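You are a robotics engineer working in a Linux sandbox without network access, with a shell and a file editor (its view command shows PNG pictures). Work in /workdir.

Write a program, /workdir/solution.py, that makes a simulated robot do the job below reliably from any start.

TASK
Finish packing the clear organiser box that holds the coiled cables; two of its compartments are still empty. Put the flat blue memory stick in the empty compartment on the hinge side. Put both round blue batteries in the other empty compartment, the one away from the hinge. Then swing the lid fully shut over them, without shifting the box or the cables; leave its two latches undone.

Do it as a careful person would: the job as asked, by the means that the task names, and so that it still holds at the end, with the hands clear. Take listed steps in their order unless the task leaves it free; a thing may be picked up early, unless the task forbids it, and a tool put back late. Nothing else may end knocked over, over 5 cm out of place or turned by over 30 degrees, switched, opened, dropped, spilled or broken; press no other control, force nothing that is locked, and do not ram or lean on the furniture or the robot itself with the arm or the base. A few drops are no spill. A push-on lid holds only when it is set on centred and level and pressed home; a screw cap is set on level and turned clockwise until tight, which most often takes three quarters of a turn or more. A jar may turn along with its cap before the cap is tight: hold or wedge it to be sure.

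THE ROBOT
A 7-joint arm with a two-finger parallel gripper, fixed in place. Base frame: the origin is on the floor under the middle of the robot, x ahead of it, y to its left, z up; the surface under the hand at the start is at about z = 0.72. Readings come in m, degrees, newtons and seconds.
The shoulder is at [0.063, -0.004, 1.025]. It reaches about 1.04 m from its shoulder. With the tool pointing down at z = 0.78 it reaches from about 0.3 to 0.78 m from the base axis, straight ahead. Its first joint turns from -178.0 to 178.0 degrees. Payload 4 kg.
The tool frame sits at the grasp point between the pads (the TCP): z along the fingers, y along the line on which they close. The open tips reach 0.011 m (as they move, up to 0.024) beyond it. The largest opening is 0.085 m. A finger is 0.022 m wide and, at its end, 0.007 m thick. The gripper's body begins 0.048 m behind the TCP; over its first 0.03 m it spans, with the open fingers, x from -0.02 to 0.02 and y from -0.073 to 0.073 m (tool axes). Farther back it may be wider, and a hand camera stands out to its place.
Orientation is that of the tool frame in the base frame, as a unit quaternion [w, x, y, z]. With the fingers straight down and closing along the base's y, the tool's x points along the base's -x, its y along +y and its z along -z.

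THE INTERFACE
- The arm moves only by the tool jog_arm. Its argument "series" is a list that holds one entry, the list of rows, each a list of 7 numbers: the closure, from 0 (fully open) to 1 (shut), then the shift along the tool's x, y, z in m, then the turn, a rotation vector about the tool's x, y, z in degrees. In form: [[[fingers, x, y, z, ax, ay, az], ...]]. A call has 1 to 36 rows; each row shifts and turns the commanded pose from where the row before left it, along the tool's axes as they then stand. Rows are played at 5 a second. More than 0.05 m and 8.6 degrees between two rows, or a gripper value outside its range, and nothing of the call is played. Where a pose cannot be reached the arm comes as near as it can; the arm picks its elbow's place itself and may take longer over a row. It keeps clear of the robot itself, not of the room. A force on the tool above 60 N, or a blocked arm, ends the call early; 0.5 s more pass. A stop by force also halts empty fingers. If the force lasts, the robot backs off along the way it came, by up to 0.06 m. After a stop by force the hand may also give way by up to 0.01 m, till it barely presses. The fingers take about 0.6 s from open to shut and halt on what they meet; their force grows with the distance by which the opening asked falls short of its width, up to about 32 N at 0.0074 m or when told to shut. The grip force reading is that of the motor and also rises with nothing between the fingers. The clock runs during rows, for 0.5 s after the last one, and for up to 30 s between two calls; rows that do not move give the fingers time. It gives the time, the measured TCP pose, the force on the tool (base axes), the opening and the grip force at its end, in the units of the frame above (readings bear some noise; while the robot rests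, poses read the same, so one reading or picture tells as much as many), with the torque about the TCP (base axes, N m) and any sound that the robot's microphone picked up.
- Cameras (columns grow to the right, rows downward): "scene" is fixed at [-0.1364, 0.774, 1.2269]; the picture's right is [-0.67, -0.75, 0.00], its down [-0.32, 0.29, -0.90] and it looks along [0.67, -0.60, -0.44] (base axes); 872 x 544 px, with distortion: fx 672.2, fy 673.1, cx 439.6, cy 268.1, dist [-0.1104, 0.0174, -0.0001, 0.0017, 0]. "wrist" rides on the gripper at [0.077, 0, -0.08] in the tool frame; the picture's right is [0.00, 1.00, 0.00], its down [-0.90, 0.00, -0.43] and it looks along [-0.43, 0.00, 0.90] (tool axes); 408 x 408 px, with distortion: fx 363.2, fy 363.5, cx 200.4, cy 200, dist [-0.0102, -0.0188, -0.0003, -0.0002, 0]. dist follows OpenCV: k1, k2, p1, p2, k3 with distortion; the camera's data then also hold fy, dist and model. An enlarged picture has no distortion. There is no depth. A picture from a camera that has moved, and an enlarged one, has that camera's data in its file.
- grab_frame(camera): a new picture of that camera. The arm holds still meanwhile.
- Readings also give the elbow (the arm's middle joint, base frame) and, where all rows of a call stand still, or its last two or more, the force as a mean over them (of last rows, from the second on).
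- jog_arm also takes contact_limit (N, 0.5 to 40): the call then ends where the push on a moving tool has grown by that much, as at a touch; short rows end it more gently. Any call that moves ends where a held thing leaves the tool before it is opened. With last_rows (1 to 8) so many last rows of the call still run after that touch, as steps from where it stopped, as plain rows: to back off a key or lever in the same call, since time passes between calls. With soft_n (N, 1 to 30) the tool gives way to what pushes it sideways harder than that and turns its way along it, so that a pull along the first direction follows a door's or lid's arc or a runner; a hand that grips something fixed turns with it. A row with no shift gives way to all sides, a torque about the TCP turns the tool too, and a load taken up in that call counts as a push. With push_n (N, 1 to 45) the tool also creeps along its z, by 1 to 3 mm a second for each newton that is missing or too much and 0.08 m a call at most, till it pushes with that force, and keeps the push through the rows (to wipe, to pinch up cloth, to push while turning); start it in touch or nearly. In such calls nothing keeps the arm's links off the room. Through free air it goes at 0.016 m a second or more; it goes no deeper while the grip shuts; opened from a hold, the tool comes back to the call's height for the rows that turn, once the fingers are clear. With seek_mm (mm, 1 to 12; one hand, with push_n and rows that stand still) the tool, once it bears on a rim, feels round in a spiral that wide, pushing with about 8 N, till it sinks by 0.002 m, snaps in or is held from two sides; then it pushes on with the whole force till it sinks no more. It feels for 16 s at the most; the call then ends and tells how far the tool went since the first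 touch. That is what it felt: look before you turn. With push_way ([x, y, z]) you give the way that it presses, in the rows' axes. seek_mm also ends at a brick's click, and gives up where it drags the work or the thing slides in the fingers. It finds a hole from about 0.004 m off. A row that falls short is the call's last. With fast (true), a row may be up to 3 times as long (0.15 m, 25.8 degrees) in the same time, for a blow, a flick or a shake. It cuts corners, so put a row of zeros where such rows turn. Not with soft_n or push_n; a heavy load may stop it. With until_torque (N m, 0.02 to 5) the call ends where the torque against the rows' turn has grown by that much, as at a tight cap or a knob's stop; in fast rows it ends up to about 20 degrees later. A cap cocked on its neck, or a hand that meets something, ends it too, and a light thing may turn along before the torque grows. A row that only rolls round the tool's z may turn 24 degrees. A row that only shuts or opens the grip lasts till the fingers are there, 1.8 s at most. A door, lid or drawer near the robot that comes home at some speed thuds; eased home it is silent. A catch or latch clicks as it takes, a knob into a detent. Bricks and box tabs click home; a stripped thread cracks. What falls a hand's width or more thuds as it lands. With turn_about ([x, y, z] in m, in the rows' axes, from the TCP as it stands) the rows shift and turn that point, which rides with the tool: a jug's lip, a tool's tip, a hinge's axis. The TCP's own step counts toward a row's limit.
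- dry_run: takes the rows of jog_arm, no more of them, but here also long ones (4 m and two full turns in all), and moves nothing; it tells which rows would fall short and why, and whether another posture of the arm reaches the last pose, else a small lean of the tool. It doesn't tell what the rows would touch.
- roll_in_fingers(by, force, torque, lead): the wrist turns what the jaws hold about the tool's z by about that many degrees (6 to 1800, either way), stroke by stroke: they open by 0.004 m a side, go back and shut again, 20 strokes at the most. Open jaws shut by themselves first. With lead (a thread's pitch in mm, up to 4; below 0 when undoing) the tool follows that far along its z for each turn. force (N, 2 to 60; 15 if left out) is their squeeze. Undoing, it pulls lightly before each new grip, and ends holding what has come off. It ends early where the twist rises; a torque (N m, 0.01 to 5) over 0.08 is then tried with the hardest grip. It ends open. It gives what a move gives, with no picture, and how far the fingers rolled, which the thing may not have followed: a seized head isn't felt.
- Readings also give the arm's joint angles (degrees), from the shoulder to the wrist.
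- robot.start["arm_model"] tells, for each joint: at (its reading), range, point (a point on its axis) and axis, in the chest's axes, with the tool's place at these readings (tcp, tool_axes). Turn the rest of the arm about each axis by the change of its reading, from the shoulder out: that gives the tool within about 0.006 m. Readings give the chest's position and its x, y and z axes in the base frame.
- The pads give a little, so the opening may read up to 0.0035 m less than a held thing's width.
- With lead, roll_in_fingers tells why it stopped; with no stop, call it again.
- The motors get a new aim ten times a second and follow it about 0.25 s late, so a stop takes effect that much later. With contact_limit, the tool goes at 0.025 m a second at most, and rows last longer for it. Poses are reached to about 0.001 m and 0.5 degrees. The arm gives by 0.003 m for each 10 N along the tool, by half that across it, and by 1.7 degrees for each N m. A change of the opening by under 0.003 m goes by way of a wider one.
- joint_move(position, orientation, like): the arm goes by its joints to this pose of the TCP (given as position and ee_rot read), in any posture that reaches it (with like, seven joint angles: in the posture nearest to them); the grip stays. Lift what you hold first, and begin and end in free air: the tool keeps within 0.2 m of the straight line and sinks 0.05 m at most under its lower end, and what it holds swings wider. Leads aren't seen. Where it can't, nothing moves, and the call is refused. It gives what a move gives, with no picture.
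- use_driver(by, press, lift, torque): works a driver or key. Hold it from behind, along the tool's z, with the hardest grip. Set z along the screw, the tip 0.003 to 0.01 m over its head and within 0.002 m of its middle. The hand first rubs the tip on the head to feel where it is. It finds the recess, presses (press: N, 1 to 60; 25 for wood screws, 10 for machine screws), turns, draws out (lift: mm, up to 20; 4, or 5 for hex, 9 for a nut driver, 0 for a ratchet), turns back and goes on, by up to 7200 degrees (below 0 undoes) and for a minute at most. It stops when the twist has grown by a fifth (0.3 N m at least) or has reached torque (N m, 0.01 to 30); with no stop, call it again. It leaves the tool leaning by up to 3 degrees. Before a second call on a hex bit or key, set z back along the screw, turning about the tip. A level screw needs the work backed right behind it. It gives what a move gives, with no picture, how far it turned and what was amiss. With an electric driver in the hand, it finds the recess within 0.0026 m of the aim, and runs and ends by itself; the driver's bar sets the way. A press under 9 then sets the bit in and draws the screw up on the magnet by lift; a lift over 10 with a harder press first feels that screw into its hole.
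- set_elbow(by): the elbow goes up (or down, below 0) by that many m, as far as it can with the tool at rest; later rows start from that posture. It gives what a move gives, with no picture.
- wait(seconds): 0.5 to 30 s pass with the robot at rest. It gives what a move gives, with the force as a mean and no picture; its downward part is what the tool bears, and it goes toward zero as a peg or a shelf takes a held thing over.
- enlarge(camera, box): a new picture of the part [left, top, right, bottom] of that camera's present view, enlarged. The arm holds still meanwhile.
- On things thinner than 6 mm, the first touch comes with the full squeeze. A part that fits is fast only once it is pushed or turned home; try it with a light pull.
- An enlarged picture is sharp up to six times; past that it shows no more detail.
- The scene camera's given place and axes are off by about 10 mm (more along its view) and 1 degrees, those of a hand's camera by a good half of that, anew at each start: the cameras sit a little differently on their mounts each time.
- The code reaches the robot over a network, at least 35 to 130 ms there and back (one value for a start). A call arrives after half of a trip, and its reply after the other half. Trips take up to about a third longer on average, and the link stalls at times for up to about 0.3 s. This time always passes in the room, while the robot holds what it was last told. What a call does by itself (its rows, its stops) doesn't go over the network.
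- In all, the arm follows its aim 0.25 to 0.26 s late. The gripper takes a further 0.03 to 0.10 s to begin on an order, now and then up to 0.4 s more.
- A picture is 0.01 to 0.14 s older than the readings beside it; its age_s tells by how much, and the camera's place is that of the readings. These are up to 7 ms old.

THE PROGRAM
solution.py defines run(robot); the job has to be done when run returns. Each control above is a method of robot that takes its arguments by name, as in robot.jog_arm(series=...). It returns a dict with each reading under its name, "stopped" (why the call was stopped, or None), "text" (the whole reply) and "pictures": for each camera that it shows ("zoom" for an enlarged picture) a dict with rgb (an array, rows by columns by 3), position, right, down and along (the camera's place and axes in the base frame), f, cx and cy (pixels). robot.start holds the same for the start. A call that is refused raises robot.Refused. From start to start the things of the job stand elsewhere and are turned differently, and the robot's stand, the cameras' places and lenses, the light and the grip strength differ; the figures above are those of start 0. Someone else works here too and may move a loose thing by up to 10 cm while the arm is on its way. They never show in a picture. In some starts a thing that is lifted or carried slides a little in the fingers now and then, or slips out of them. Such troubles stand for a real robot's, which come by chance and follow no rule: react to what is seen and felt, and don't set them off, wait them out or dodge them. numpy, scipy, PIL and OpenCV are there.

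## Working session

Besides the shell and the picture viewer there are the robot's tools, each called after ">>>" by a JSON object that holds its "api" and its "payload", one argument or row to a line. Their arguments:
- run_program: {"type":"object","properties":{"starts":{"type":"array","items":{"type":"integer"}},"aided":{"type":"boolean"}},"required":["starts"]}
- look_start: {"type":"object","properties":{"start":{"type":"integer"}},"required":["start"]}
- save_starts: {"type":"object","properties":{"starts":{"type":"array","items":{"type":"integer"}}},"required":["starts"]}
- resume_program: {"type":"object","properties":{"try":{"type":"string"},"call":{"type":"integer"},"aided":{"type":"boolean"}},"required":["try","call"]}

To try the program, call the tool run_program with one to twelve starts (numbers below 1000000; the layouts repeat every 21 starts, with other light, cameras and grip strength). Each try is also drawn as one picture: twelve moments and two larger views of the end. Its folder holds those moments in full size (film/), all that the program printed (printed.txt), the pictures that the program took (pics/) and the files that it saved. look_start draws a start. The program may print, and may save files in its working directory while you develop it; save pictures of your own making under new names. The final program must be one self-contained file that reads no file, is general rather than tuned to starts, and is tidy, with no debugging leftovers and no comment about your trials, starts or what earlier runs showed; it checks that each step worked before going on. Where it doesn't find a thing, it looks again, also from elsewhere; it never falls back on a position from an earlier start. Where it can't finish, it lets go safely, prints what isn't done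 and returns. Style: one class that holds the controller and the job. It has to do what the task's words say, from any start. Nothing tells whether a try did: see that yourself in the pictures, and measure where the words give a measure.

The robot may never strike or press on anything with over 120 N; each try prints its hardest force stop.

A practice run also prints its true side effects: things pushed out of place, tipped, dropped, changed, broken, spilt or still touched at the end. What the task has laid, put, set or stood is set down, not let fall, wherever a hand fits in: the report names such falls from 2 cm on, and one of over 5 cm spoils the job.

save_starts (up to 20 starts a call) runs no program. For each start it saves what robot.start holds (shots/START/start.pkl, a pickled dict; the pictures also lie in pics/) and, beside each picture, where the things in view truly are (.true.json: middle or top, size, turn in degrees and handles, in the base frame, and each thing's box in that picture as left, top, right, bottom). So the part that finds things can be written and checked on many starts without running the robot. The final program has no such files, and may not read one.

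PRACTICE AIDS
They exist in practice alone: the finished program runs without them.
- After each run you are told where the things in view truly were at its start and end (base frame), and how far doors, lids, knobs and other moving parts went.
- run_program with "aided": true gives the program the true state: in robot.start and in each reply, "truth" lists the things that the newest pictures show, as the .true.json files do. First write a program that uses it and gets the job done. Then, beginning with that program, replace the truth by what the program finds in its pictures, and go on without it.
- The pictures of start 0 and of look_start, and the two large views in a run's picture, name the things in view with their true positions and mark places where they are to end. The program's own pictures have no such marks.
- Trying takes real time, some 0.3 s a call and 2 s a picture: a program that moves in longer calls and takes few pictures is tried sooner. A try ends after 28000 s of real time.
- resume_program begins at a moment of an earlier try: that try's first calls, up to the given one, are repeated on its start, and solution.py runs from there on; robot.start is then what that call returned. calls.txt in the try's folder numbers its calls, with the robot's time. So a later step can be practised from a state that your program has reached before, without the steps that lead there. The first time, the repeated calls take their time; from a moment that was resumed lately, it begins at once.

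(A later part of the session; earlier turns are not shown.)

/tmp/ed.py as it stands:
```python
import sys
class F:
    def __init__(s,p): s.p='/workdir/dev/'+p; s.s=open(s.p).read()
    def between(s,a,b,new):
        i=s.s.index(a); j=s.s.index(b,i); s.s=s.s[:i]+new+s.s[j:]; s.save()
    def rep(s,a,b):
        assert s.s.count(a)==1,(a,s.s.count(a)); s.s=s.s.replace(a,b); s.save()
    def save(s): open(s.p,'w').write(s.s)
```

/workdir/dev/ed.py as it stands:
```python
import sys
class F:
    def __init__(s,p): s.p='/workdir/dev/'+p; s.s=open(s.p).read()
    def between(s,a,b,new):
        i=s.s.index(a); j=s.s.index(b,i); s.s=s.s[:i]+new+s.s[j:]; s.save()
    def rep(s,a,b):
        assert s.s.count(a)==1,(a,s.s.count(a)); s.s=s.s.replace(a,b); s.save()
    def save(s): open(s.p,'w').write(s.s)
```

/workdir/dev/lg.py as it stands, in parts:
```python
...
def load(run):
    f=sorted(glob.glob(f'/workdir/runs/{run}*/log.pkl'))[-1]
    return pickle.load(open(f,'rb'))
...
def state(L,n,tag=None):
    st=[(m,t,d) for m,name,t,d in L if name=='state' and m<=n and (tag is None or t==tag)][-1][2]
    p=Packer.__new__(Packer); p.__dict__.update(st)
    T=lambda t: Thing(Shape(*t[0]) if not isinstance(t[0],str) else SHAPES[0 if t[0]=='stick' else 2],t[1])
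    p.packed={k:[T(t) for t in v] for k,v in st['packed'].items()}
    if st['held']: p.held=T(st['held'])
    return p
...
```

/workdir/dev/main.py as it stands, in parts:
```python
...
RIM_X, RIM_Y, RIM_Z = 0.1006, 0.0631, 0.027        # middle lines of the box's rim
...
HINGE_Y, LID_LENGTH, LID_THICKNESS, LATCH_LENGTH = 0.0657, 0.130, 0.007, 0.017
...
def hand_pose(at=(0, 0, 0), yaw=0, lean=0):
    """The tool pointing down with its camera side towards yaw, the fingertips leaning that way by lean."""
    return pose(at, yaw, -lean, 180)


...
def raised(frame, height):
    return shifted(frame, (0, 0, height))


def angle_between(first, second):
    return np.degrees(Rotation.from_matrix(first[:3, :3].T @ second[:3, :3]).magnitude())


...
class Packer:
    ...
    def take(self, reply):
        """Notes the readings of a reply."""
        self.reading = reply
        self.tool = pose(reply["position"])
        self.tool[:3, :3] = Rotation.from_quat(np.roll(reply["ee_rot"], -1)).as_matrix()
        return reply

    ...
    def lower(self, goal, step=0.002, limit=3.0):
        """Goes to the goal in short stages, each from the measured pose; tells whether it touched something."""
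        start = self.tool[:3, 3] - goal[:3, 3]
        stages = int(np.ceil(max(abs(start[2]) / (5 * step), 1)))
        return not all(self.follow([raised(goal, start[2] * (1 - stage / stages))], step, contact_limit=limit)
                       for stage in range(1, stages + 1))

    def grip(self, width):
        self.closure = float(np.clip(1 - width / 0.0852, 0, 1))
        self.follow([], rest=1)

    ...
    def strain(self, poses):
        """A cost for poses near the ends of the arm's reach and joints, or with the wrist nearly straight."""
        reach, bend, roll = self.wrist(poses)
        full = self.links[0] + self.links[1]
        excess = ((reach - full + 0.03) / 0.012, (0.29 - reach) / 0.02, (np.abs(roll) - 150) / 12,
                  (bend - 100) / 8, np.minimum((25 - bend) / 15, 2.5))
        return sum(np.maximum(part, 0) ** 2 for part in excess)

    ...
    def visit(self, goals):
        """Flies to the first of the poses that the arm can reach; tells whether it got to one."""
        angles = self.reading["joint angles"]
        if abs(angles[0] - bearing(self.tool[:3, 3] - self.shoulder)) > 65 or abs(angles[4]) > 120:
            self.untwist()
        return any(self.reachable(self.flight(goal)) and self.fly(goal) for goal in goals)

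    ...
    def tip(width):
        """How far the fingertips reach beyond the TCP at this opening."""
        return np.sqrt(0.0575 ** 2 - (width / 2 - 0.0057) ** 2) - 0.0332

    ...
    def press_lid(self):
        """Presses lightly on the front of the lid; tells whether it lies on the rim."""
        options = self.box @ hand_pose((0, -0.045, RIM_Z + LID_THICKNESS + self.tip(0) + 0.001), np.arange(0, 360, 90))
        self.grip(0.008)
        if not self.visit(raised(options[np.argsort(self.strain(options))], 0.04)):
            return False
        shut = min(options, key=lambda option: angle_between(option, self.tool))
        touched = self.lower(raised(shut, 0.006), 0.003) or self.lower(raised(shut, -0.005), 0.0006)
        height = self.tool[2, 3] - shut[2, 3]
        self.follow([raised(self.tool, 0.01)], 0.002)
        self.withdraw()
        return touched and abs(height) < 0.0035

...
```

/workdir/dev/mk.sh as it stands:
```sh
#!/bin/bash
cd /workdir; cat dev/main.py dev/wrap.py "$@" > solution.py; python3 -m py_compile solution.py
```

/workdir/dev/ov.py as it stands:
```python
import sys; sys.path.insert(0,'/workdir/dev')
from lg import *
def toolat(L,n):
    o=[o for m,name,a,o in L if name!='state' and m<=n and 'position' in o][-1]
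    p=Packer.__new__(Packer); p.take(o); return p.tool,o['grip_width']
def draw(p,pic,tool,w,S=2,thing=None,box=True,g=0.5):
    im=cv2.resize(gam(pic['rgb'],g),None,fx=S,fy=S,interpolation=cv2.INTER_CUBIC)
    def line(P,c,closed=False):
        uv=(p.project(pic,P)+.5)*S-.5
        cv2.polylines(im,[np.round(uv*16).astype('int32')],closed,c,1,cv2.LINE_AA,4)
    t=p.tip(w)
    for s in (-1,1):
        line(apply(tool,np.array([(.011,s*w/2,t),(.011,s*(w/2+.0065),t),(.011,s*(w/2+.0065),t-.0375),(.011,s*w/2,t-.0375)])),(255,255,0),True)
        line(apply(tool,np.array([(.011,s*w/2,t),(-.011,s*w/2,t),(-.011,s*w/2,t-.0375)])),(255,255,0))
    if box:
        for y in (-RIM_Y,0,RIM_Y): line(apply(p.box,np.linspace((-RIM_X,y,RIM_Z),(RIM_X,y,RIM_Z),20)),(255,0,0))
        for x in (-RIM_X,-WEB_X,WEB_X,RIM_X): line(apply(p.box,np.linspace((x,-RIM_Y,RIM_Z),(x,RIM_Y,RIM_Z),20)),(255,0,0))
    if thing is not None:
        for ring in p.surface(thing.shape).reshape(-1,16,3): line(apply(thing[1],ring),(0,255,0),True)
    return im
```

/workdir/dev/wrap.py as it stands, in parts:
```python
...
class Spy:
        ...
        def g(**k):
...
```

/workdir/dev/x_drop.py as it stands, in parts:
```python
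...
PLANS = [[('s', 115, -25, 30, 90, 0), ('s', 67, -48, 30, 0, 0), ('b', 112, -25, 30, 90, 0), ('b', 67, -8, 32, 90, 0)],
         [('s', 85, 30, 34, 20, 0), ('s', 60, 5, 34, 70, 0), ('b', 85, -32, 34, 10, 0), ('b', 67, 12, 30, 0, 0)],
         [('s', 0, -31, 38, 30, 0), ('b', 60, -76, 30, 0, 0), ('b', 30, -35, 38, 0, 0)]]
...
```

```bash
cd /workdir; grep -h "\] T \|Error\|Trace" $(ls -d runs/031* | tail -1)/dbg.txt | cut -c1-220
```

```text
[11] T 0.008 3 True 0.1 [-0.9, 0.5, 0.7] [0.0081, 0.0081, 0.0081, 0.0081] [[0.292, 0.563]] [[0.292, 0.563]]
[17] T 0.008 3 True -0.0 [0.9, -0.1, 1.2] [0.0081, 0.0081, 0.0081, 0.0077] [[0.292, 0.563]] [[0.292, 0.563]]
[23] T 0.008 3 True 0.1 [0.6, -0.8, 0.0] [0.0079, 0.0079, 0.0079, 0.0079] [[0.292, 0.563]] [[0.292, 0.563]]
[29] T 0.008 3 True -0.1 [-0.3, -0.3, 0.5] [0.0079, 0.0079, 0.0079, 0.0075] [[0.292, 0.563]] [[0.292, 0.563]]
[36] T 0.0 3 True -0.3 [-0.1, 0.9, 0.6] [0.0001, 0.0001, 0.0001, 0.0001, 0.0001] [[0.292, 0.563]] [[0.292, 0.563]]
[43] T 0.0 3 True -0.3 [-0.3, -0.6, 2.1] [0.0001, 0.0001, 0.0001, 0.0001, 0.0001] [[0.292, 0.563]] [[0.292, 0.563]]
[49] T 0.0 3 True 0.0 [-0.1, 0.6, 0.2] [0.0001, 0.0001, 0.0001, 0.0001] [[0.292, 0.563]] [[0.292, 0.563]]
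[55] T 0.0 3 True -0.1 [0.3, 0.0, 0.7] [0.0001, 0.0001, 0.0001, 0.0001] [[0.292, 0.563]] [[0.292, 0.563]]
[62] T 0.0 2 True -0.1 [-0.3, 0.8, -0.2] [0.0001, 0.0001, 0.0001, 0.0001, 0.0001] [[0.292, 0.563]] [[0.292, 0.563]]
[69] T 0.0 2 True -0.1 [-0.5, -0.2, 0.3] [0.0001, 0.0001, 0.0001, 0.0001, 0.0001] [[0.292, 0.563]] [[0.292, 0.563]]
[76] T 0.0 2 True -0.1 [0.2, -0.1, -1.0] [0.0001, 0.0001, 0.0001, 0.0001, 0.0001] [[0.292, 0.563]] [[0.292, 0.563]]
[83] T 0.0 2 True 0.0 [-0.3, 0.2, 0.8] [0.0001, 0.0001, 0.0001, 0.0001, 0.0001] [[0.292, 0.563]] [[0.292, 0.563]]
[89] T 0.03 3 True 0.3 [0.9, -0.3, 0.4] [0.0297, 0.0297, 0.0297, 0.0297] [[0.292, 0.563]] [[0.292, 0.563]]
[95] T 0.03 3 True -0.1 [0.0, -0.6, 0.1] [0.0297, 0.0297, 0.0297, 0.0297] [[0.292, 0.563]] [[0.292, 0.563]]
[101] T 0.03 3 True -0.1 [-0.3, -0.2, 1.2] [0.0297, 0.0297, 0.0297, 0.0297] [[0.292, 0.563]] [[0.292, 0.563]]
[107] T 0.03 3 True 0.1 [0.3, 0.5, 0.8] [0.0297, 0.0297, 0.0297, 0.0297] [[0.292, 0.563]] [[0.292, 0.564]]
[114] T 0.008 2 True -0.2 [-0.4, -0.2, 0.6] [0.0082, 0.0082, 0.0082, 0.0082, 0.0082] [[0.292, 0.564]] [[0.292, 0.564]]
[122] T 0.008 2 True -0.0 [-0.1, -0.4, 0.4] [0.0082, 0.0082, 0.0082, 0.0082, 0.0082, 0.0082] [[0.292, 0.564]] [[0.292, 0.564]]
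[129] T 0.008 2 True -0.0 [0.1, -1.0, 0.3] [0.0082, 0.0082, 0.0082, 0.0082, 0.0082] [[0.292, 0.564]] [[0.292, 0.564]]
[136] T 0.008 2 True -0.0 [0.1, 0.1, 0.4] [0.0082, 0.0082, 0.0082, 0.0082, 0.0082] [[0.292, 0.564]] [[0.292, 0.564]]
[143] T 0.008 1.2 True 0.1 [-0.2, 0.9, 0.8] [0.0082, 0.0082, 0.0082, 0.0082, 0.0082] [[0.292, 0.564]] [[0.292, 0.564]]
[150] T 0.008 1.2 True -0.0 [-0.5, -0.7, 0.7] [0.0082, 0.0082, 0.0082, 0.0082, 0.0082] [[0.292, 0.564]] [[0.292, 0.564]]
[157] T 0.008 1.2 True 0.1 [0.4, -0.2, 0.0] [0.0082, 0.0082, 0.0082, 0.0082, 0.0082] [[0.292, 0.564]] [[0.292, 0.564]]
[164] T 0.008 1.2 True 0.1 [-0.1, 0.1, 0.7] [0.0082, 0.0082, 0.0082, 0.0082, 0.0082] [[0.292, 0.564]] [[0.292, 0.564]]
```

```bash
cd /workdir/dev; cat > e10.py <<'E'
from ed import F
m=F('main.py')
m.between('''        options = self.box @ hand_pose((0, -0.045''','''        height = self.tool[2, 3] - shut[2, 3]''','''        options = self.box @ hand_pose((0, -0.045, RIM_Z + LID_THICKNESS + self.tip(0) + 0.001), np.arange(0, 360, 90))
        self.grip(0)
        if not self.visit(raised(options[np.argsort(self.strain(options))], 0.04)):
            return False
        shut = min(options, key=lambda option: angle_between(option, self.tool))
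        touched = self.lower(raised(shut, 0.006), 0.003) or self.lower(raised(shut, -0.005), 0.0004, 2.0)
''')
x=F('x_drop.py')
x.rep("('s', 85, 30, 34, 20, 0)","('s', 88, 18, 34, 20, 0)")
E
PYTHONPATH=. python3 e10.py; cd ..; dev/mk.sh dev/x_drop.py
```

```text
(no output)
```

>>> {"api": "run_program", "payload": {
  "starts": [64,77,79,80],
  "aided": true
}}

```text
start 64: the program ran to its end; ended at 206 s after 139 calls; force stops 0; side effects: none; picture: runs/032_start64/film.png
truly, at the start (base frame, m): usb stick middle [0.607, 0.372, 0.724], turned -152.0 degrees; organiser box back right compartment top [0.228, 0.547, 0.722], turned 0.0 degrees; aa battery middle [0.366, 0.404, 0.727], turned -161.0 degrees; organiser box front right compartment top [0.228, 0.484, 0.722], turned 0.0 degrees; aa battery middle [0.512, 0.429, 0.727], turned 33.0 degrees; organiser box lid middle [0.161, 0.585, 0.813], turned to 87.8 degrees (shut 0.0, open 200.0); marker pen middle [0.261, 0.325, 0.729], turned 0.0 degrees
truly, at the end (base frame, m): usb stick middle [0.282, 0.486, 0.724], turned 77.0 degrees; organiser box back right compartment top [0.228, 0.547, 0.722], turned 0.0 degrees; aa battery middle [0.366, 0.404, 0.727], turned -161.0 degrees; organiser box front right compartment top [0.228, 0.484, 0.722], turned 0.0 degrees; aa battery middle [0.512, 0.429, 0.727], turned 33.0 degrees; organiser box lid middle [0.161, 0.585, 0.813], turned to 87.8 degrees (shut 0.0, open 200.0); coiled ivory cable small plug middle [0.169, 0.459, 0.736], turned -95.0 degrees; coiled ivory cable wide plug middle [0.168, 0.502, 0.735], turned -70.0 degrees; coiled ivory cable middle [0.16, 0.483, 0.727]; clear organiser box middle [0.161, 0.513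, 0.733], turned 0.0 degrees; back middle coiled white cable middle [0.164, 0.549, 0.728]; marker pen middle [0.261, 0.325, 0.729], turned 0.0 degrees; front left coiled white cable wide plug middle [0.093, 0.468, 0.734], turned 120.0 degrees; front left coiled white cable middle [0.096, 0.485, 0.727]; front left coiled white cable small plug middle [0.076, 0.499, 0.733], turned 122.0 degrees; back left coiled white cable middle [0.091, 0.548, 0.728]
truly, parts that move: organiser box lid turns from 0 (shut) to 200 (open) degrees: 87.8 at the start, 87.8 to 87.8 on the way, 87.8 at the end; right organiser box latch turns from 0 (shut) to 110 (open) degrees: 88 at the start, 88 to 88 on the way, 88 at the end; left organiser box latch turns from 0 (shut) to 110 (open) degrees: 88 at the start, 88 to 88 on the way, 88 at the end; right bench drawer slides from 0 (shut) to 360 (open) mm: 0 at the start, 0 to 0 on the way, 0 at the end
CRASH

start 77: the program ran to its end; ended at 791 s after 526 calls; force stops 0; side effects: none; picture: runs/032_start77/film.png
truly, at the start (base frame, m): usb stick middle [0.367, 0.674, 0.724], turned 83.0 degrees; organiser box back right compartment top [0.217, 0.608, 0.722], turned 0.0 degrees; aa battery middle [0.458, 0.613, 0.727], turned -96.0 degrees; organiser box front right compartment top [0.217, 0.546, 0.722], turned 0.0 degrees; aa battery middle [0.474, 0.481, 0.727], turned -151.0 degrees; organiser box lid middle [0.15, 0.647, 0.813], turned to 88.0 degrees (shut 0.0, open 200.0)
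truly, at the end (base frame, m): usb stick middle [0.217, 0.608, 0.727], turned -51.0 degrees; organiser box back right compartment top [0.217, 0.609, 0.722], turned 0.0 degrees; aa battery middle [0.219, 0.568, 0.729], turned 178.0 degrees; organiser box front right compartment top [0.217, 0.546, 0.722], turned 0.0 degrees; aa battery middle [0.215, 0.524, 0.729], turned 177.0 degrees; organiser box lid middle [0.15, 0.577, 0.753], turned to -0.0 degrees (shut 0.0, open 200.0); left organiser box latch middle [0.094, 0.503, 0.75], turned to 88.0 degrees (shut 0.0, open 110.0); right organiser box latch middle [0.206, 0.504, 0.75], turned to 88.0 degrees (shut 0.0, open 110.0); coiled ivory cable small plug middle [0.161, 0.521, 0.734], turned -91.0 degrees; coiled ivory cable wide plug middle [0.155, 0.563, 0.734], turned -68.0 degrees; coiled ivory cable middle [0.148, 0.544, 0.727]; back middle coiled white cable wide plug middle [0.157, 0.596, 0.734], turned 134.0 degrees; front left coiled white cable wide plug middle [0.083, 0.531, 0.734], turned 123.0 degrees; clear organiser box middle [0.15, 0.575, 0.733], turned 0.0 degrees; front left coiled white cable middle [0.085, 0.548, 0.727]; back middle coiled white cable small plug middle [0.131, 0.622, 0.737], turned 128.0 degrees
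truly, parts that move: organiser box lid turns from 0 (shut) to 200 (open) degrees: 88 at the start, -0 to 88.4 on the way, -0 at the end; right organiser box latch turns from 0 (shut) to 110 (open) degrees: 88 at the start, 88 to 88 on the way, 88 at the end; left organiser box latch turns from 0 (shut) to 110 (open) degrees: 88 at the start, 88 to 88 on the way, 88 at the end; right bench drawer slides from 0 (shut) to 360 (open) mm: 0 at the start, 0 to 0 on the way, 0 at the end
The stick and both batteries are packed and the lid is shut.

start 79: the program ran to its end; ended at 4401 s after 2346 calls; force stops 0; side effects: none; picture: runs/032_start79/film.png
truly, at the start (base frame, m): usb stick middle [0.53, 0.32, 0.724], turned -171.0 degrees; organiser box back right compartment top [0.145, 0.597, 0.722], turned 0.0 degrees; aa battery middle [0.337, 0.5, 0.727], turned -52.0 degrees; organiser box front right compartment top [0.145, 0.534, 0.722], turned 0.0 degrees; aa battery middle [0.536, 0.465, 0.727], turned -158.0 degrees; organiser box lid middle [0.078, 0.635, 0.813], turned to 87.7 degrees (shut 0.0, open 200.0); marker pen middle [0.178, 0.375, 0.729], turned 0.0 degrees; right organiser box latch middle [0.134, 0.629, 0.887], turned to 88.0 degrees (shut 0.0, open 110.0); coiled ivory cable small plug middle [0.089, 0.509, 0.733], turned -91.0 degrees; left organiser box latch middle [0.022, 0.629, 0.887], turned to 88.0 degrees (shut 0.0, open 110.0); coiled ivory cable wide plug middle [0.084, 0.552, 0.735], turned -70.0 degrees; coiled ivory cable middle [0.075, 0.533, 0.727]; clear organiser box middle [0.078, 0.563, 0.733], turned 0.0 degrees; back middle coiled white cable wide plug middle [0.085, 0.584, 0.735], turned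 133.0 degrees; back middle coiled white cable middle [0.08, 0.599, 0.727]; front left coiled white cable wide plug middle [0.01, 0.518, 0.734], turned 120.0 degrees
truly, at the end (base frame, m): usb stick middle [0.149, 0.598, 0.727], turned -47.0 degrees; organiser box back right compartment top [0.145, 0.597, 0.722], turned 0.0 degrees; aa battery middle [0.144, 0.532, 0.729], turned 86.0 degrees; organiser box front right compartment top [0.146, 0.535, 0.722], turned 0.0 degrees; aa battery middle [0.538, 0.457, 0.727], turned -163.0 degrees; organiser box lid middle [0.078, 0.696, 0.731], turned to 188.4 degrees (shut 0.0, open 200.0); coiled ivory cable small plug middle [0.09, 0.51, 0.733], turned -91.0 degrees; coiled ivory cable wide plug middle [0.084, 0.552, 0.734], turned -69.0 degrees; back middle coiled white cable wide plug middle [0.086, 0.584, 0.734], turned 135.0 degrees; clear organiser box middle [0.078, 0.564, 0.733], turned 0.0 degrees; coiled ivory cable middle [0.075, 0.533, 0.727]; back middle coiled white cable middle [0.08, 0.599, 0.727]; back middle coiled white cable small plug middle [0.059, 0.611, 0.733], turned 124.0 degrees; back left coiled white cable wide plug middle [0.028, 0.594, 0.734], turned -148.0 degrees; marker pen middle [0.178, 0.375, 0.729], turned 0.0 degrees; front left coiled white cable wide plug middle [0.01, 0.518, 0.734], turned 121.0 degrees
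truly, parts that move: organiser box lid turns from 0 (shut) to 200 (open) degrees: 87.7 at the start, 87.7 to 188.4 on the way, 188.4 at the end; right organiser box latch turns from 0 (shut) to 110 (open) degrees: 88 at the start, 88 to 88 on the way, 88 at the end; left organiser box latch turns from 0 (shut) to 110 (open) degrees: 88 at the start, 88 to 88 on the way, 88 at the end; right bench drawer slides from 0 (shut) to 360 (open) mm: 0 at the start, 0 to 0 on the way, 0 at the end
Stopped: too many attempts failed. Not done: packing a battery, shutting the lid.

start 80: the program ran to its end; ended at 3809 s after 2223 calls; force stops 0; side effects: none; picture: runs/032_start80/film.png
truly, at the start (base frame, m): usb stick middle [0.429, 0.369, 0.724], turned 73.0 degrees; aa battery middle [0.28, 0.527, 0.727], turned 136.0 degrees; organiser box front right compartment top [0.195, 0.534, 0.722], turned 0.0 degrees; aa battery middle [0.401, 0.564, 0.727], turned -92.0 degrees; organiser box lid middle [0.128, 0.635, 0.813], turned to 87.7 degrees (shut 0.0, open 200.0)
truly, at the end (base frame, m): usb stick middle [0.197, 0.594, 0.727], turned -46.0 degrees; organiser box back right compartment top [0.195, 0.594, 0.722], turned 0.0 degrees; aa battery middle [0.193, 0.53, 0.729], turned -90.0 degrees; organiser box front right compartment top [0.195, 0.531, 0.722], turned 0.0 degrees; aa battery middle [0.418, 0.553, 0.727], turned -97.0 degrees; organiser box lid middle [0.128, 0.693, 0.731], turned to 188.4 degrees (shut 0.0, open 200.0); coiled ivory cable small plug middle [0.139, 0.507, 0.733], turned -91.0 degrees; coiled ivory cable wide plug middle [0.133, 0.549, 0.734], turned -69.0 degrees; back middle coiled white cable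 wide plug middle [0.135, 0.582, 0.734], turned 135.0 degrees; clear organiser box middle [0.128, 0.561, 0.733], turned 0.0 degrees; coiled ivory cable middle [0.125, 0.53, 0.727]; back middle coiled white cable middle [0.13, 0.596, 0.727]; back middle coiled white cable small plug middle [0.11, 0.612, 0.733], turned 116.0 degrees; back left coiled white cable wide plug middle [0.078, 0.593, 0.734], turned -146.0 degrees; marker pen middle [0.228, 0.375, 0.729], turned 0.0 degrees; front left coiled white cable wide plug middle [0.061, 0.516, 0.734], turned 122.0 degrees
truly, parts that move: organiser box lid turns from 0 (shut) to 200 (open) degrees: 87.7 at the start, 87.7 to 188.4 on the way, 188.4 at the end; right organiser box latch turns from 0 (shut) to 110 (open) degrees: 88 at the start, 88 to 88 on the way, 88 at the end; left organiser box latch turns from 0 (shut) to 110 (open) degrees: 88 at the start, 88 to 88 on the way, 88 at the end; right bench drawer slides from 0 (shut) to 360 (open) mm: 0 at the start, 0 to 0 on the way, 0 at the end
Stopped: too many attempts failed. Not done: packing a battery, shutting the lid.
```

```bash
cd /workdir; tail -32 runs/032_start64/dbg.txt | cut -c1-200; echo; grep -vE "lower False|  metal|fit 2|fit_box" runs/032_start79/dbg.txt | sed -e 's/, /,/g' | cut -c1-170 | head -90
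```

```text
[129]   fit 1 stick [2.0, -0.3, 0.6] [0.1, -0.3, -0.0] misfit 0.2 
[132]   lower False [0.1, -0.5, -0.8] 0.0311
[134]   lower True [-0.2, 0.4, 4.1] 0.0312
[137] PICK True 0.018 [68.7, 43.6, 13.2, 96.5, -28.6, 33.8, -124.0] t 202.5
[138] STOP stopped in row 9: the held thing left the tool; the commanded pose is now the measured one
[139] Traceback (most recent call last):
  File "solution.py", line 1383, in run
    job = Debug(spy); globals().get('custom', Debug.run)(job)
                      ~~~~~~~~~~~~~~~~~~~~~~~~~~~~~~~~~~^^^^^
  File "solution.py", line 1408, in custom
    job.find_box(); dropper(job, list(PLANS[int(abs(job.box[0, 3]) * 1e3 > 170) + int(job.box[0, 3] * 1e3 > 250)])); job.find_box = lambda: None; job.run()
                                                                                                                                                  ~~~~~~~^^
  File "solution.py", line 1259, in run
    self.pack(self.missing()[0])
    ~~~~~~~~~^^^^^^^^^^^^^^^^^^^
  File "solution.py", line 1154, in pack
    self.place()
    ~~~~~~~~~~^^
  File "solution.py", line 1397, in place
    job.carry(g); job.settle(job.hovering(g, job.held)); job.lower(g, 0.003)
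                             ~~~~~~~~~~~~^^^^^^^^^^^^^
  File "solution.py", line 975, in hovering
    return raised(tool, max(self.table + RIM_Z + 0.015 - apply(tool, self.laden(held))[:, 2].min(), 0.02))
                                                                     ~~~~~~~~~~^^^^^^
  File "solution.py", line 971, in laden
    return np.vstack([self.body(held), self.hand(held.shape.width)])
                      ~~~~~~~~~^^^^^^
  File "solution.py", line 531, in body
    return apply(thing.pose, self.surface(thing.shape) * scale)
                 ^^^^^^^^^^
AttributeError: 'NoneType' object has no attribute 'pose'


[0] survey ((0.58,0.45,0.68),)
[20] lid [ 0.55 88.  ]
[20] lid [ 0.13 69.  ]
[23] measure_box True ([78.2,565.1,720.2],[-0.1,0.0,0.0],88.0,0.0668,[-6.2,3.7,-1.0,5.6,0.3,2.6])
[32] inspect [346.6,493.9] ('battery',([258.4,-64.5,7.2],[128.2,0.0,0.0]))
[41] inspect [533.3,463.3] ('battery',([457.7,-99.8,7.2],[21.5,0.0,0.0]))
[50] inspect [535.9,321.9] ('stick',([451.4,-244.4,4.5],[-171.6,-0.0,0.0]))
[50] grasp [-1.9,0.0,22.1] [180.0,22.0,180.0] 31.0 n 31 t 6.8
[56]   fit 1 stick [-0.3,0.1,0.1] [0.2,-0.2,0.0] misfit 0.2 
[63]   lower True [0.1,0.7,2.0] 0.0302
[66] PICK True 0.0177 [28.1,66.4,-5.7,46.0,-3.1,87.9,-22.4] t 95.8
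[74] DROP (115,-25,30,90) [([114.8,-25.9,3.8],0)]
[84] STOCK {'stick': [],'battery': []}
[93] inspect [192.4,532.5] ('stick',([114.8,-25.9,4.2],[91.1,0.0,0.0]))
[94] DRAG ([118.8,-25.8,32.8],[1.1,0.0,180.0]) [26.0,0.5]
[105] DRAGGED [-0.1,-0.2,0.9] [118.3,-25.8,28.8]
[115] STOCK {'stick': [],'battery': []}
[124] inspect [253.9,548.4] ('stick',([175.5,-9.5,4.3],[90.4,0.0,0.0]))
[124] grasp [1.9,0.0,22.1] [0.0,22.0,180.0] 31.0 n 28 t 6.0
[130]   fit 1 stick [-1.5,0.0,-1.0] [0.2,-1.2,0.0] misfit 0.5 
[137]   lower True [0.2,0.0,2.0] 0.0307
[140] PICK True 0.0178 [71.0,71.4,-11.4,35.0,16.2,95.9,12.1] t 191.3
[149] DROP (67,-48,30,0) [([66.7,-48.1,6.5],0)]
[159] STOCK {'stick': [],'battery': []}
[168] inspect [138.4,517.4] ('stick',([67.4,-48.0,6.9],[-0.4,0.0,0.0]))
[169] DRAG ([61.8,-42.3,35.4],[134.6,0.0,180.0]) [-4.2,4.3]
[179]   lower True [0.9,-0.2,4.1] 0.0049
[180] DRAGGED [0.4,0.3,2.7] [58.6,-37.7,35.5]
[190] STOCK {'stick': [],'battery': []}
[199] inspect [136.3,519.7] ('stick',([65.1,-45.7,7.2],[-0.7,0.0,-0.0]))
[200] DRAG ([65.1,-45.7,35.7],[-90.7,0.0,-180.0]) [0.3,26.0]
[208]   lower True [-0.3,-0.4,4.0] 0.0056
[209] DRAGGED [1.0,0.2,0.5] [65.7,-19.6,35.9]
[219] STOCK {'stick': [],'battery': []}
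[228] inspect [136.6,539.3] ('stick',([64.6,-26.5,6.3],[-0.9,0.0,0.0]))
[229] DRAG ([64.6,-26.5,34.8],[-45.9,0.0,180.0]) [4.2,-4.3]
[239]   lower True [0.2,0.4,4.0] 0.005
[240] DRAGGED [-1.0,0.6,1.9] [68.3,-30.8,34.8]
[250] STOCK {'stick': [],'battery': []}
[259] inspect [139.7,534.0] ('stick',([68.6,-31.6,6.2],[-0.9,0.0,0.0]))
[259] grasp [1.9,-0.0,22.1] [0.0,22.0,180.0] 26.0 n 38 t 7.7
[265]   fit 1 stick [-2.3,-0.1,-0.6] [0.2,-1.1,-0.0] misfit 0.6 
[271] MOVED clear organiser box ([0.078,0.563,0.733],0.0) ([0.078,0.564,0.733],0.0)
[271]   lower True [0.2,-0.1,2.5] 0.0263
[274] PICK True 0.018 [62.6,53.1,-11.6,78.6,-13.6,56.9,-63.1] t 368.4
[276]   ends [-0.4,-3.2] true-est [0.9,1.0,-0.5] tilt 6 est -3
[276]   fit 1 stick [0.9,0.0,-1.3] [-0.0,4.6,-0.0] misfit 0.1 SLID
[276] release 0.4 ([70.2,31.4,8.5],[-49.0,6.0,6.0]) gaps [4.8,9.1,4.0]
[285] let go False [69.9,30.4,9.3] true-est [-0.2,0.2,1.2] tilt 6 est -6
[297] STOCK {'stick': [([70.0,31.7,6.5],[-47.4,0.0,0.0])],'battery': []}
[306] inspect [338.0,493.9] ('battery',([257.9,-65.3,7.3],[128.1,0.0,0.0]))
[306] grasp [-4.0,0.0,18.9] [0.0,-12.0,180.0] 27.3 n 64 t 11.2
[312]   fit 1 battery [-0.1,0.5,0.6] [0.2,0.4,-0.0] misfit 0.4 
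[317]   lower True [-0.5,1.2,2.3] 0.0271
[320] PICK True 0.0141 [39.1,52.5,-28.2,83.1,15.6,44.8,61.0] t 444.3
[329] DROP (112,-25,30,90) [([116.5,-26.9,6.8],32)]
[339] STOCK {'stick': [([70.6,31.8,6.6],[-47.3,0.0,0.0])],'battery': []}
[348] inspect [194.9,534.2] ('battery',([116.8,-25.9,7.3],[89.8,0.0,0.0]))
[349] DRAG ([116.8,-25.9,38.5],[-0.2,0.0,180.0]) [36.0,-0.2]
[358]   lower True [0.4,0.7,3.6] 0.0047
[359] DRAGGED [0.8,0.3,0.4] [153.0,-25.3,29.9]
[369] STOCK {'stick': [([70.5,31.9,6.7],[-47.5,0.0,0.0])],'battery': []}
[378] inspect [198.8,534.3] ('battery',([120.5,-25.3,7.4],[89.6,0.0,0.0]))
[379] DRAG ([120.5,-25.3,38.6],[-0.4,0.0,180.0]) [52.0,-0.4]
[389]   lower True [0.7,-0.1,3.3] 0.004
[390] DRAGGED [0.3,-0.1,0.1] [172.8,-26.0,26.3]
[400] STOCK {'stick': [([70.1,31.8,6.4],[-47.4,0.0,0.0])],'battery': []}
[409] inspect [207.6,534.4] ('battery',([129.6,-25.5,7.1],[89.8,0.0,0.0]))
[409] grasp [2.2,-4.3,20.4] [1.3,5.9,-167.9] 22.3 n 64 t 10.0
[415]   fit 1 battery [0.1,0.0,0.2] [0.1,0.2,0.0] misfit 0.3 
[420]   lower True [0.1,0.7,2.8] 0.022
[423] PICK True 0.0141 [57.3,59.3,-26.7,65.5,13.8,68.2,10.7] t 587.1
[433] DROP (67,-8,32,90) [([65.8,-34.9,8.7],138)]
[443] STOCK {'stick': [([70.0,31.9,6.2],[-47.5,0.0,0.0])],'battery': [([65.1,-34.9,9.0],[-94.2,-0.0,0.0])]}
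[452] inspect [533.2,463.5] ('battery',([457.5,-100.9,7.0],[21.4,0.0,0.0]))
[452] grasp [7.0,4.1,19.4] [180.0,0.0,-168.0] 27.3 n 64 t 26.8
[458]   fit 1 battery [-0.1,-0.1,0.8] [0.5,-0.3,0.0] misfit 0.4 
[463]   lower True [-0.3,0.6,3.3] 0.0271
[466] PICK True 0.0145 [43.4,72.7,-26.2,31.8,35.3,86.0,142.7] t 679.0
[469]   ends [0.2,0.7] true-est [0.3,-0.1,-0.6] tilt 13 est 0
[469] release 18.5 ([87.8,-38.4,23.2],[180.0,0.0,0.0]) gaps [2.3,34.1,10.4]
[474]   lower True [0.5,-0.4,4.4] 0.0145
[475] release 18.5 ([87.8,-38.4,23.2],[180.0,0.0,0.0]) gaps [2.3,34.1,10.4]
[477]   ends [0.0,0.8] true-est [0.5,0.2,0.0] tilt 13 est 0
[477] release 18.5 ([87.8,-38.4,23.2],[180.0,0.0,0.0]) gaps [2.3,34.1,10.4]
[482]   lower True [-0.2,0.7,4.5] 0.0145
[483] release 18.5 ([87.8,-38.4,23.2],[180.0,0.0,0.0]) gaps [2.3,34.1,10.4]
[485]   ends [-0.1,0.6] true-est [-0.1,0.5,-0.5] tilt 13 est 1
[485] release 18.5 ([87.8,-38.4,23.2],[180.0,0.0,0.0]) gaps [2.3,34.1,10.4]
[488]   lower True [-0.3,-0.4,4.6] 0.0145
```

```bash
cd /workdir/dev; cat > t7.py <<'E'
from lg import *
for r in ('032_start79','032_start80'):
    L=load(r); last=88; p=state(L,100); print(r)
    prev=None
    for n,name,a,o in L:
        if name=='state': continue
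        T={t['name']:t for t in o.get('truth',[])}; l=T.get('organiser box lid')
        if 'position' in o:
            p.take(o); g=np.linalg.inv(p.box)@p.tool; here=(n,name,len(a.get('series',[[]])[0]),(g[:3,3]*1e3).round(),Rotation.from_matrix(g[:3,:3]).as_euler('ZYX',degrees=True).round(),o['joint angles'],o['grip_width'])
        if l and abs(l['now']-last)>1: print('  before',prev,'\n  now',here,l['now']); last=l['now']
        if l and 'position' in o: prev=here
E
python3 t7.py; cd ..; grep -vE "lower False|  metal|fit 2|fit_box|ends|lower True|release" runs/032_start79/dbg.txt | sed -e 's/, /,/g' | cut -c1-150 | sed -n '/^\[466\]/,$p' | head -30; echo; grep -vE "lower False|  metal|fit 2|fit_box|ends|lower True" runs/032_start80/dbg.txt | sed -e 's/, /,/g' | cut -c1-150 | grep -A28 "DROP (67,-8"
```

```text
032_start79
  before (888, 'jog_arm', 4, array([ 82., -38.,  55.]), array([  0.,   0., 180.]), [98.9, 51.8, 34.8, 87.5, -34.7, 51.8, -52.2], 0.014) 
  now (889, 'jog_arm', 3, array([ 82., -38.,  70.]), array([  -0.,    0., -180.]), [98.8, 50.4, 35.2, 87.2, -34.1, 53.6, -52.9], 0.014) 89.1
  before (1460, 'jog_arm', 4, array([ 82., -37.,  55.]), array([ -0.,   0., 180.]), [98.2, 51.9, 34.1, 86.7, -34.1, 52.5, -53.2], 0.0141) 
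  now (1461, 'jog_arm', 4, array([ 82., -37.,  54.]), array([   0.,    0., -180.]), [98.3, 51.7, 33.8, 87.4, -34.1, 51.6, -52.8], 0.0141) 90.2
  before (1919, 'jog_arm', 4, array([ 77., -37.,  57.]), array([180.,  12., 180.]), [83.4, 47.9, -5.2, 88.6, 22.5, 44.8, 76.9], 0.0142) 
  now (1920, 'jog_arm', 4, array([ 77., -38.,  56.]), array([-179.,   12., -180.]), [83.2, 48.1, -5.5, 88.4, 22.6, 45.4, 77.4], 0.0142) 91.3
  before (1995, 'jog_arm', 4, array([ 77., -38.,  59.]), array([-180.,   12., -180.]), [82.2, 48.0, -7.3, 88.2, 24.4, 46.3, 75.9], 0.0139) 
  now (1996, 'jog_arm', 4, array([ 77., -38.,  57.]), array([-180.,   12., -180.]), [82.2, 48.2, -7.3, 88.3, 24.5, 46.0, 75.7], 0.0139) 94.5
  before (1996, 'jog_arm', 4, array([ 77., -38.,  57.]), array([-180.,   12., -180.]), [82.2, 48.2, -7.3, 88.3, 24.5, 46.0, 75.7], 0.0139) 
  now (1997, 'jog_arm', 3, array([ 76., -39.,  73.]), array([180.,  12., 180.]), [82.3, 46.5, -7.5, 88.4, 24.4, 47.3, 75.4], 0.0139) 188.4
032_start80
  before (1023, 'jog_arm', 3, array([ 76., -39.,  56.]), array([ 180.,   12., -180.]), [65.0, 52.4, -28.7, 86.7, 45.0, 52.9, 65.9], 0.014) 
  now (1024, 'jog_arm', 3, array([ 76., -39.,  71.]), array([-180.,   12., -180.]), [64.2, 51.3, -29.9, 86.1, 43.9, 54.7, 67.8], 0.014) 89.1
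  before (1620, 'jog_arm', 4, array([ 77., -39.,  58.]), array([180.,  12., 180.]), [64.1, 52.4, -29.8, 86.8, 45.4, 53.0, 66.0], 0.0141) 
  now (1621, 'jog_arm', 4, array([ 77., -38.,  57.]), array([180.,  12., 180.]), [64.1, 52.6, -29.7, 86.7, 45.5, 52.9, 66.0], 0.0141) 90.2
  before (2068, 'jog_arm', 6, array([ 75., -39.,  57.]), array([180.,  12., 180.]), [64.5, 52.5, -29.6, 86.9, 45.7, 53.0, 65.6], 0.0141) 
  now (2069, 'jog_arm', 3, array([ 75., -39.,  73.]), array([-179.,   12., -180.]), [64.1, 51.3, -30.6, 86.0, 44.6, 55.2, 67.3], 0.0141) 91.3
  before (2195, 'jog_arm', 5, array([ 77., -38.,  62.]), array([-180.,   12., -180.]), [63.6, 52.8, -31.7, 86.3, 47.5, 54.9, 64.8], 0.0142) 
  now (2196, 'jog_arm', 5, array([ 77., -38.,  57.]), array([-180.,   12., -180.]), [63.8, 53.1, -31.5, 86.6, 47.7, 54.4, 64.4], 0.0142) 93.7
  before (2196, 'jog_arm', 5, array([ 77., -38.,  57.]), array([-180.,   12., -180.]), [63.8, 53.1, -31.5, 86.6, 47.7, 54.4, 64.4], 0.0142) 
  now (2197, 'jog_arm', 3, array([ 77., -38.,  72.]), array([180.,  12., 180.]), [63.1, 51.9, -32.4, 86.1, 46.5, 55.8, 65.4], 0.0142) 188.4
[466] PICK True 0.0145 [43.4,72.7,-26.2,31.8,35.3,86.0,142.7] t 679.0
[489] PUT BACK
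[496] let go False [457.5,-100.3,8.4] true-est [-0.1,-0.4,0.0] tilt 1 est 0
[508] STOCK {'stick': [([70.8,32.4,6.5],[-47.6,-0.0,0.0])],'battery': [([65.9,-34.6,9.2],[-94.3,-0.0,0.0])]}
[517] inspect [541.2,472.1] ('battery',([457.5,-99.1,7.1],[21.1,0.0,0.0]))
[517] grasp [7.0,4.1,19.4] [180.0,0.0,-168.0] 27.3 n 64 t 28.4
[523]   fit 1 battery [-0.5,0.1,0.7] [0.2,-0.3,0.0] misfit 0.4 
[533] PICK True 0.0143 [43.7,72.1,-23.8,32.6,33.2,84.7,142.9] t 813.0
[555] PUT BACK
[562] let go False [457.2,-99.9,9.0] true-est [-1.0,-0.2,-0.3] tilt 40 est 0
[574] STOCK {'stick': [([70.9,32.3,6.6],[-47.5,-0.0,0.0])],'battery': [([65.9,-34.7,9.2],[-94.4,-0.0,0.0])]}
[583] inspect [541.4,472.3] ('battery',([457.1,-100.5,7.2],[20.6,0.0,0.0]))
[583] grasp [7.0,4.1,19.4] [180.0,0.0,-168.0] 27.3 n 64 t 23.6
[589]   fit 1 battery [-0.6,-0.0,0.8] [0.5,-0.4,0.0] misfit 0.4 
[598] PICK True 0.0143 [44.5,71.7,-19.6,32.7,28.7,84.2,143.7] t 939.5
[620] PUT BACK
[627] let go False [456.6,-100.2,7.4] true-est [-0.1,-0.2,-0.7] tilt 39 est 0
[639] STOCK {'stick': [([70.6,32.3,6.7],[-47.5,0.0,-0.0])],'battery': [([65.7,-34.6,9.3],[-94.1,-0.0,0.0])]}
[648] inspect [540.5,471.7] ('battery',([456.4,-101.3,7.3],[20.7,0.0,-0.0]))
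[648] grasp [7.0,4.1,19.4] [180.0,0.0,-168.0] 27.3 n 64 t 23.1
[654]   fit 1 battery [-0.2,0.3,0.7] [0.1,-0.3,0.0] misfit 0.4 
[662] PICK True 0.0141 [45.3,71.0,-16.1,33.5,25.7,83.5,144.5] t 1065.9
[690] PUT BACK
[697] let go False [455.9,-101.1,7.3] true-est [-0.4,0.4,-0.4] tilt 38 est -0
[709] STOCK {'stick': [([70.6,32.3,6.8],[-47.5,-0.0,0.0])],'battery': [([65.6,-34.6,9.5],[-94.3,-0.0,0.0])]}
[718] inspect [539.8,471.6] ('battery',([456.5,-101.4,7.5],[20.5,0.0,0.0]))
[718] grasp [7.0,4.1,19.4] [180.0,0.0,-168.0] 27.3 n 64 t 23.9
[724]   fit 1 battery [-0.5,0.1,0.7] [0.2,-0.3,-0.0] misfit 0.5 
[731] PICK True 0.0141 [46.0,71.0,-13.7,33.1,23.4,83.5,145.4] t 1195.2
[756] PUT BACK

[511] DROP (67,-8,32,90) [([65.4,-33.6,8.8],142)]
[521] STOCK {'stick': [([68.5,32.7,6.4],[-47.5,-0.0,0.0])],'battery': [([64.4,-33.0,9.2],[89.9,0.0,0.0])]}
[530] inspect [401.0,559.3] ('battery',([272.7,-0.8,7.2],[88.7,0.0,0.0]))
[530] grasp [11.6,4.5,21.2] [-2.5,11.7,167.7] 27.3 n 64 t 27.2
[536]   fit 1 battery [-0.8,-0.4,-0.2] [-0.1,-0.1,0.0] misfit 0.2 
[544] PICK True 0.0143 [66.2,69.7,-2.4,36.1,18.2,81.6,16.6] t 773.5
[546]   fit 1 battery [-0.5,0.0,0.9] [0.0,-2.1,-0.0] misfit 0.1 SLID
[546] release 18.3 ([87.4,-38.4,23.5],[180.0,-0.7,0.0]) gaps [2.1,34.1,9.9]
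[552] release 18.3 ([87.4,-38.4,23.5],[180.0,-0.7,0.0]) gaps [2.1,34.1,9.9]
[554] release 18.3 ([87.4,-38.4,23.5],[180.0,-0.7,0.0]) gaps [2.1,34.1,9.9]
[559] release 18.3 ([87.4,-38.4,23.5],[180.0,-0.7,0.0]) gaps [2.1,34.1,9.9]
[561]   fit 1 battery [0.1,0.0,0.7] [-0.0,3.4,-0.0] misfit 0.1 SLID
[561] release 18.0 ([87.8,-38.4,23.2],[180.0,0.0,0.0]) gaps [1.9,34.1,10.4]
[569] PUT BACK
[575] let go False [272.6,-0.1,8.7] true-est [0.1,0.3,0.3] tilt 3 est -1
[587] STOCK {'stick': [([69.1,32.2,6.8],[-47.4,0.0,0.0])],'battery': [([65.0,-33.5,9.6],[89.8,0.0,0.0])]}
[596] inspect [398.4,559.3] ('battery',([270.8,-0.6,7.6],[89.4,0.0,0.0]))
[596] grasp [11.6,4.5,21.2] [-2.5,11.7,167.7] 27.3 n 64 t 25.6
[602]   fit 1 battery [-0.5,0.1,-0.2] [0.4,-0.1,0.0] misfit 0.2 
[609] PICK True 0.0141 [66.2,69.9,-2.7,35.2,18.3,82.4,17.1] t 889.5
[611] release 19.1 ([87.8,-38.4,23.2],[180.0,0.0,0.0]) gaps [2.4,34.1,10.4]
[616] release 19.1 ([87.8,-38.4,23.2],[180.0,0.0,0.0]) gaps [2.4,34.1,10.4]
[618] release 19.1 ([87.8,-38.4,23.2],[180.0,0.0,0.0]) gaps [2.4,34.1,10.4]
[622] MOVED clear organiser box ([0.128,0.563,0.733],0.0) ([0.128,0.564,0.733],0.0)
[623] release 19.1 ([87.8,-38.4,23.2],[180.0,0.0,0.0]) gaps [2.4,34.1,10.4]
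[625] release 19.1 ([87.8,-38.4,23.2],[180.0,0.0,0.0]) gaps [2.4,34.1,10.4]
[631] PUT BACK
[637] let go False [271.9,-0.4,8.3] true-est [-0.8,0.4,0.1] tilt 12 est 0
[649] STOCK {'stick': [([68.8,32.7,6.6],[-47.5,0.0,0.0])],'battery': [([64.8,-33.0,9.4],[89.7,0.0,-0.0])]}
```

```bash
cd /workdir; python3 dev/slides.py 019 020 022 024 025 029 030 2>&1 | sed -e 's/{.*//' -e 's/ at \[[^]]*\]//' -e 's/\[ *-\?[0-9.]* \+-\?[0-9.]* \+-\?[0-9.]* *\]//g' -e 's/ w 0\.[0-9]*//g' | awk 'NF>1' | cut -c1-150; ls -d runs/{019,020,022,024,025,029,030}_* | wc -l; grep -n "" runs/032_start64/dbg.txt | grep -E "PICK|DROP|STOP|DRAG" | cut -c1-140
```

```text
019_start1 [66 LOST usb after 2s tilt 0] 
019_start4 [38 slide usb  tilt 3 after 2s] [44 LOST usb after 9s tilt 102] 
019_start9 [148 LOST aa  after 1s tilt 101] 
022_start23 [67 LOST usb after 4s tilt 0] 
024_start39 [51 LOST usb after 6s tilt 0] 
024_start50 [50 LOST usb after 9s tilt 0] 
025_start44 [88 LOST usb after 10s tilt 0] [125 slide usb  tilt 20 after 6s] 
025_start47 [87 LOST usb after 4s tilt 0] [227 slide aa   tilt 19 after 9s] 
025_start68 [89 LOST usb after 4s tilt 0] 
029_start1000 [79 LOST usb after 7s tilt 0] 
029_start49 [155 slide aa   tilt 25 after 15s] 
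030_start62 [55 LOST usb after 5s tilt 0] 
030_start69 [68 LOST usb after 6s tilt 0] 
030_start71 [147 slide aa   tilt 25 after 21s] 
49
21:[69] PICK True 0.0179 [29.5, 59.2, -11.5, 59.9, 12.6, 56.0, -13.0] t 109.4
23:[76] DROP (115, -25, 30, 90) [([113.9, -26.3, 5.7], 0)]
29:[96] DRAG ([118.0, -26.8, 33.2], [2.6, 0.0, 180.0]) [26.0, 1.2]
33:[104] DRAGGED [0.2, 0.9, 3.1] [143.2, -26.0, 35.2]
44:[137] PICK True 0.018 [68.7, 43.6, 13.2, 96.5, -28.6, 33.8, -124.0] t 202.5
45:[138] STOP stopped in row 9: the held thing left the tool; the commanded pose is now the measured one
```

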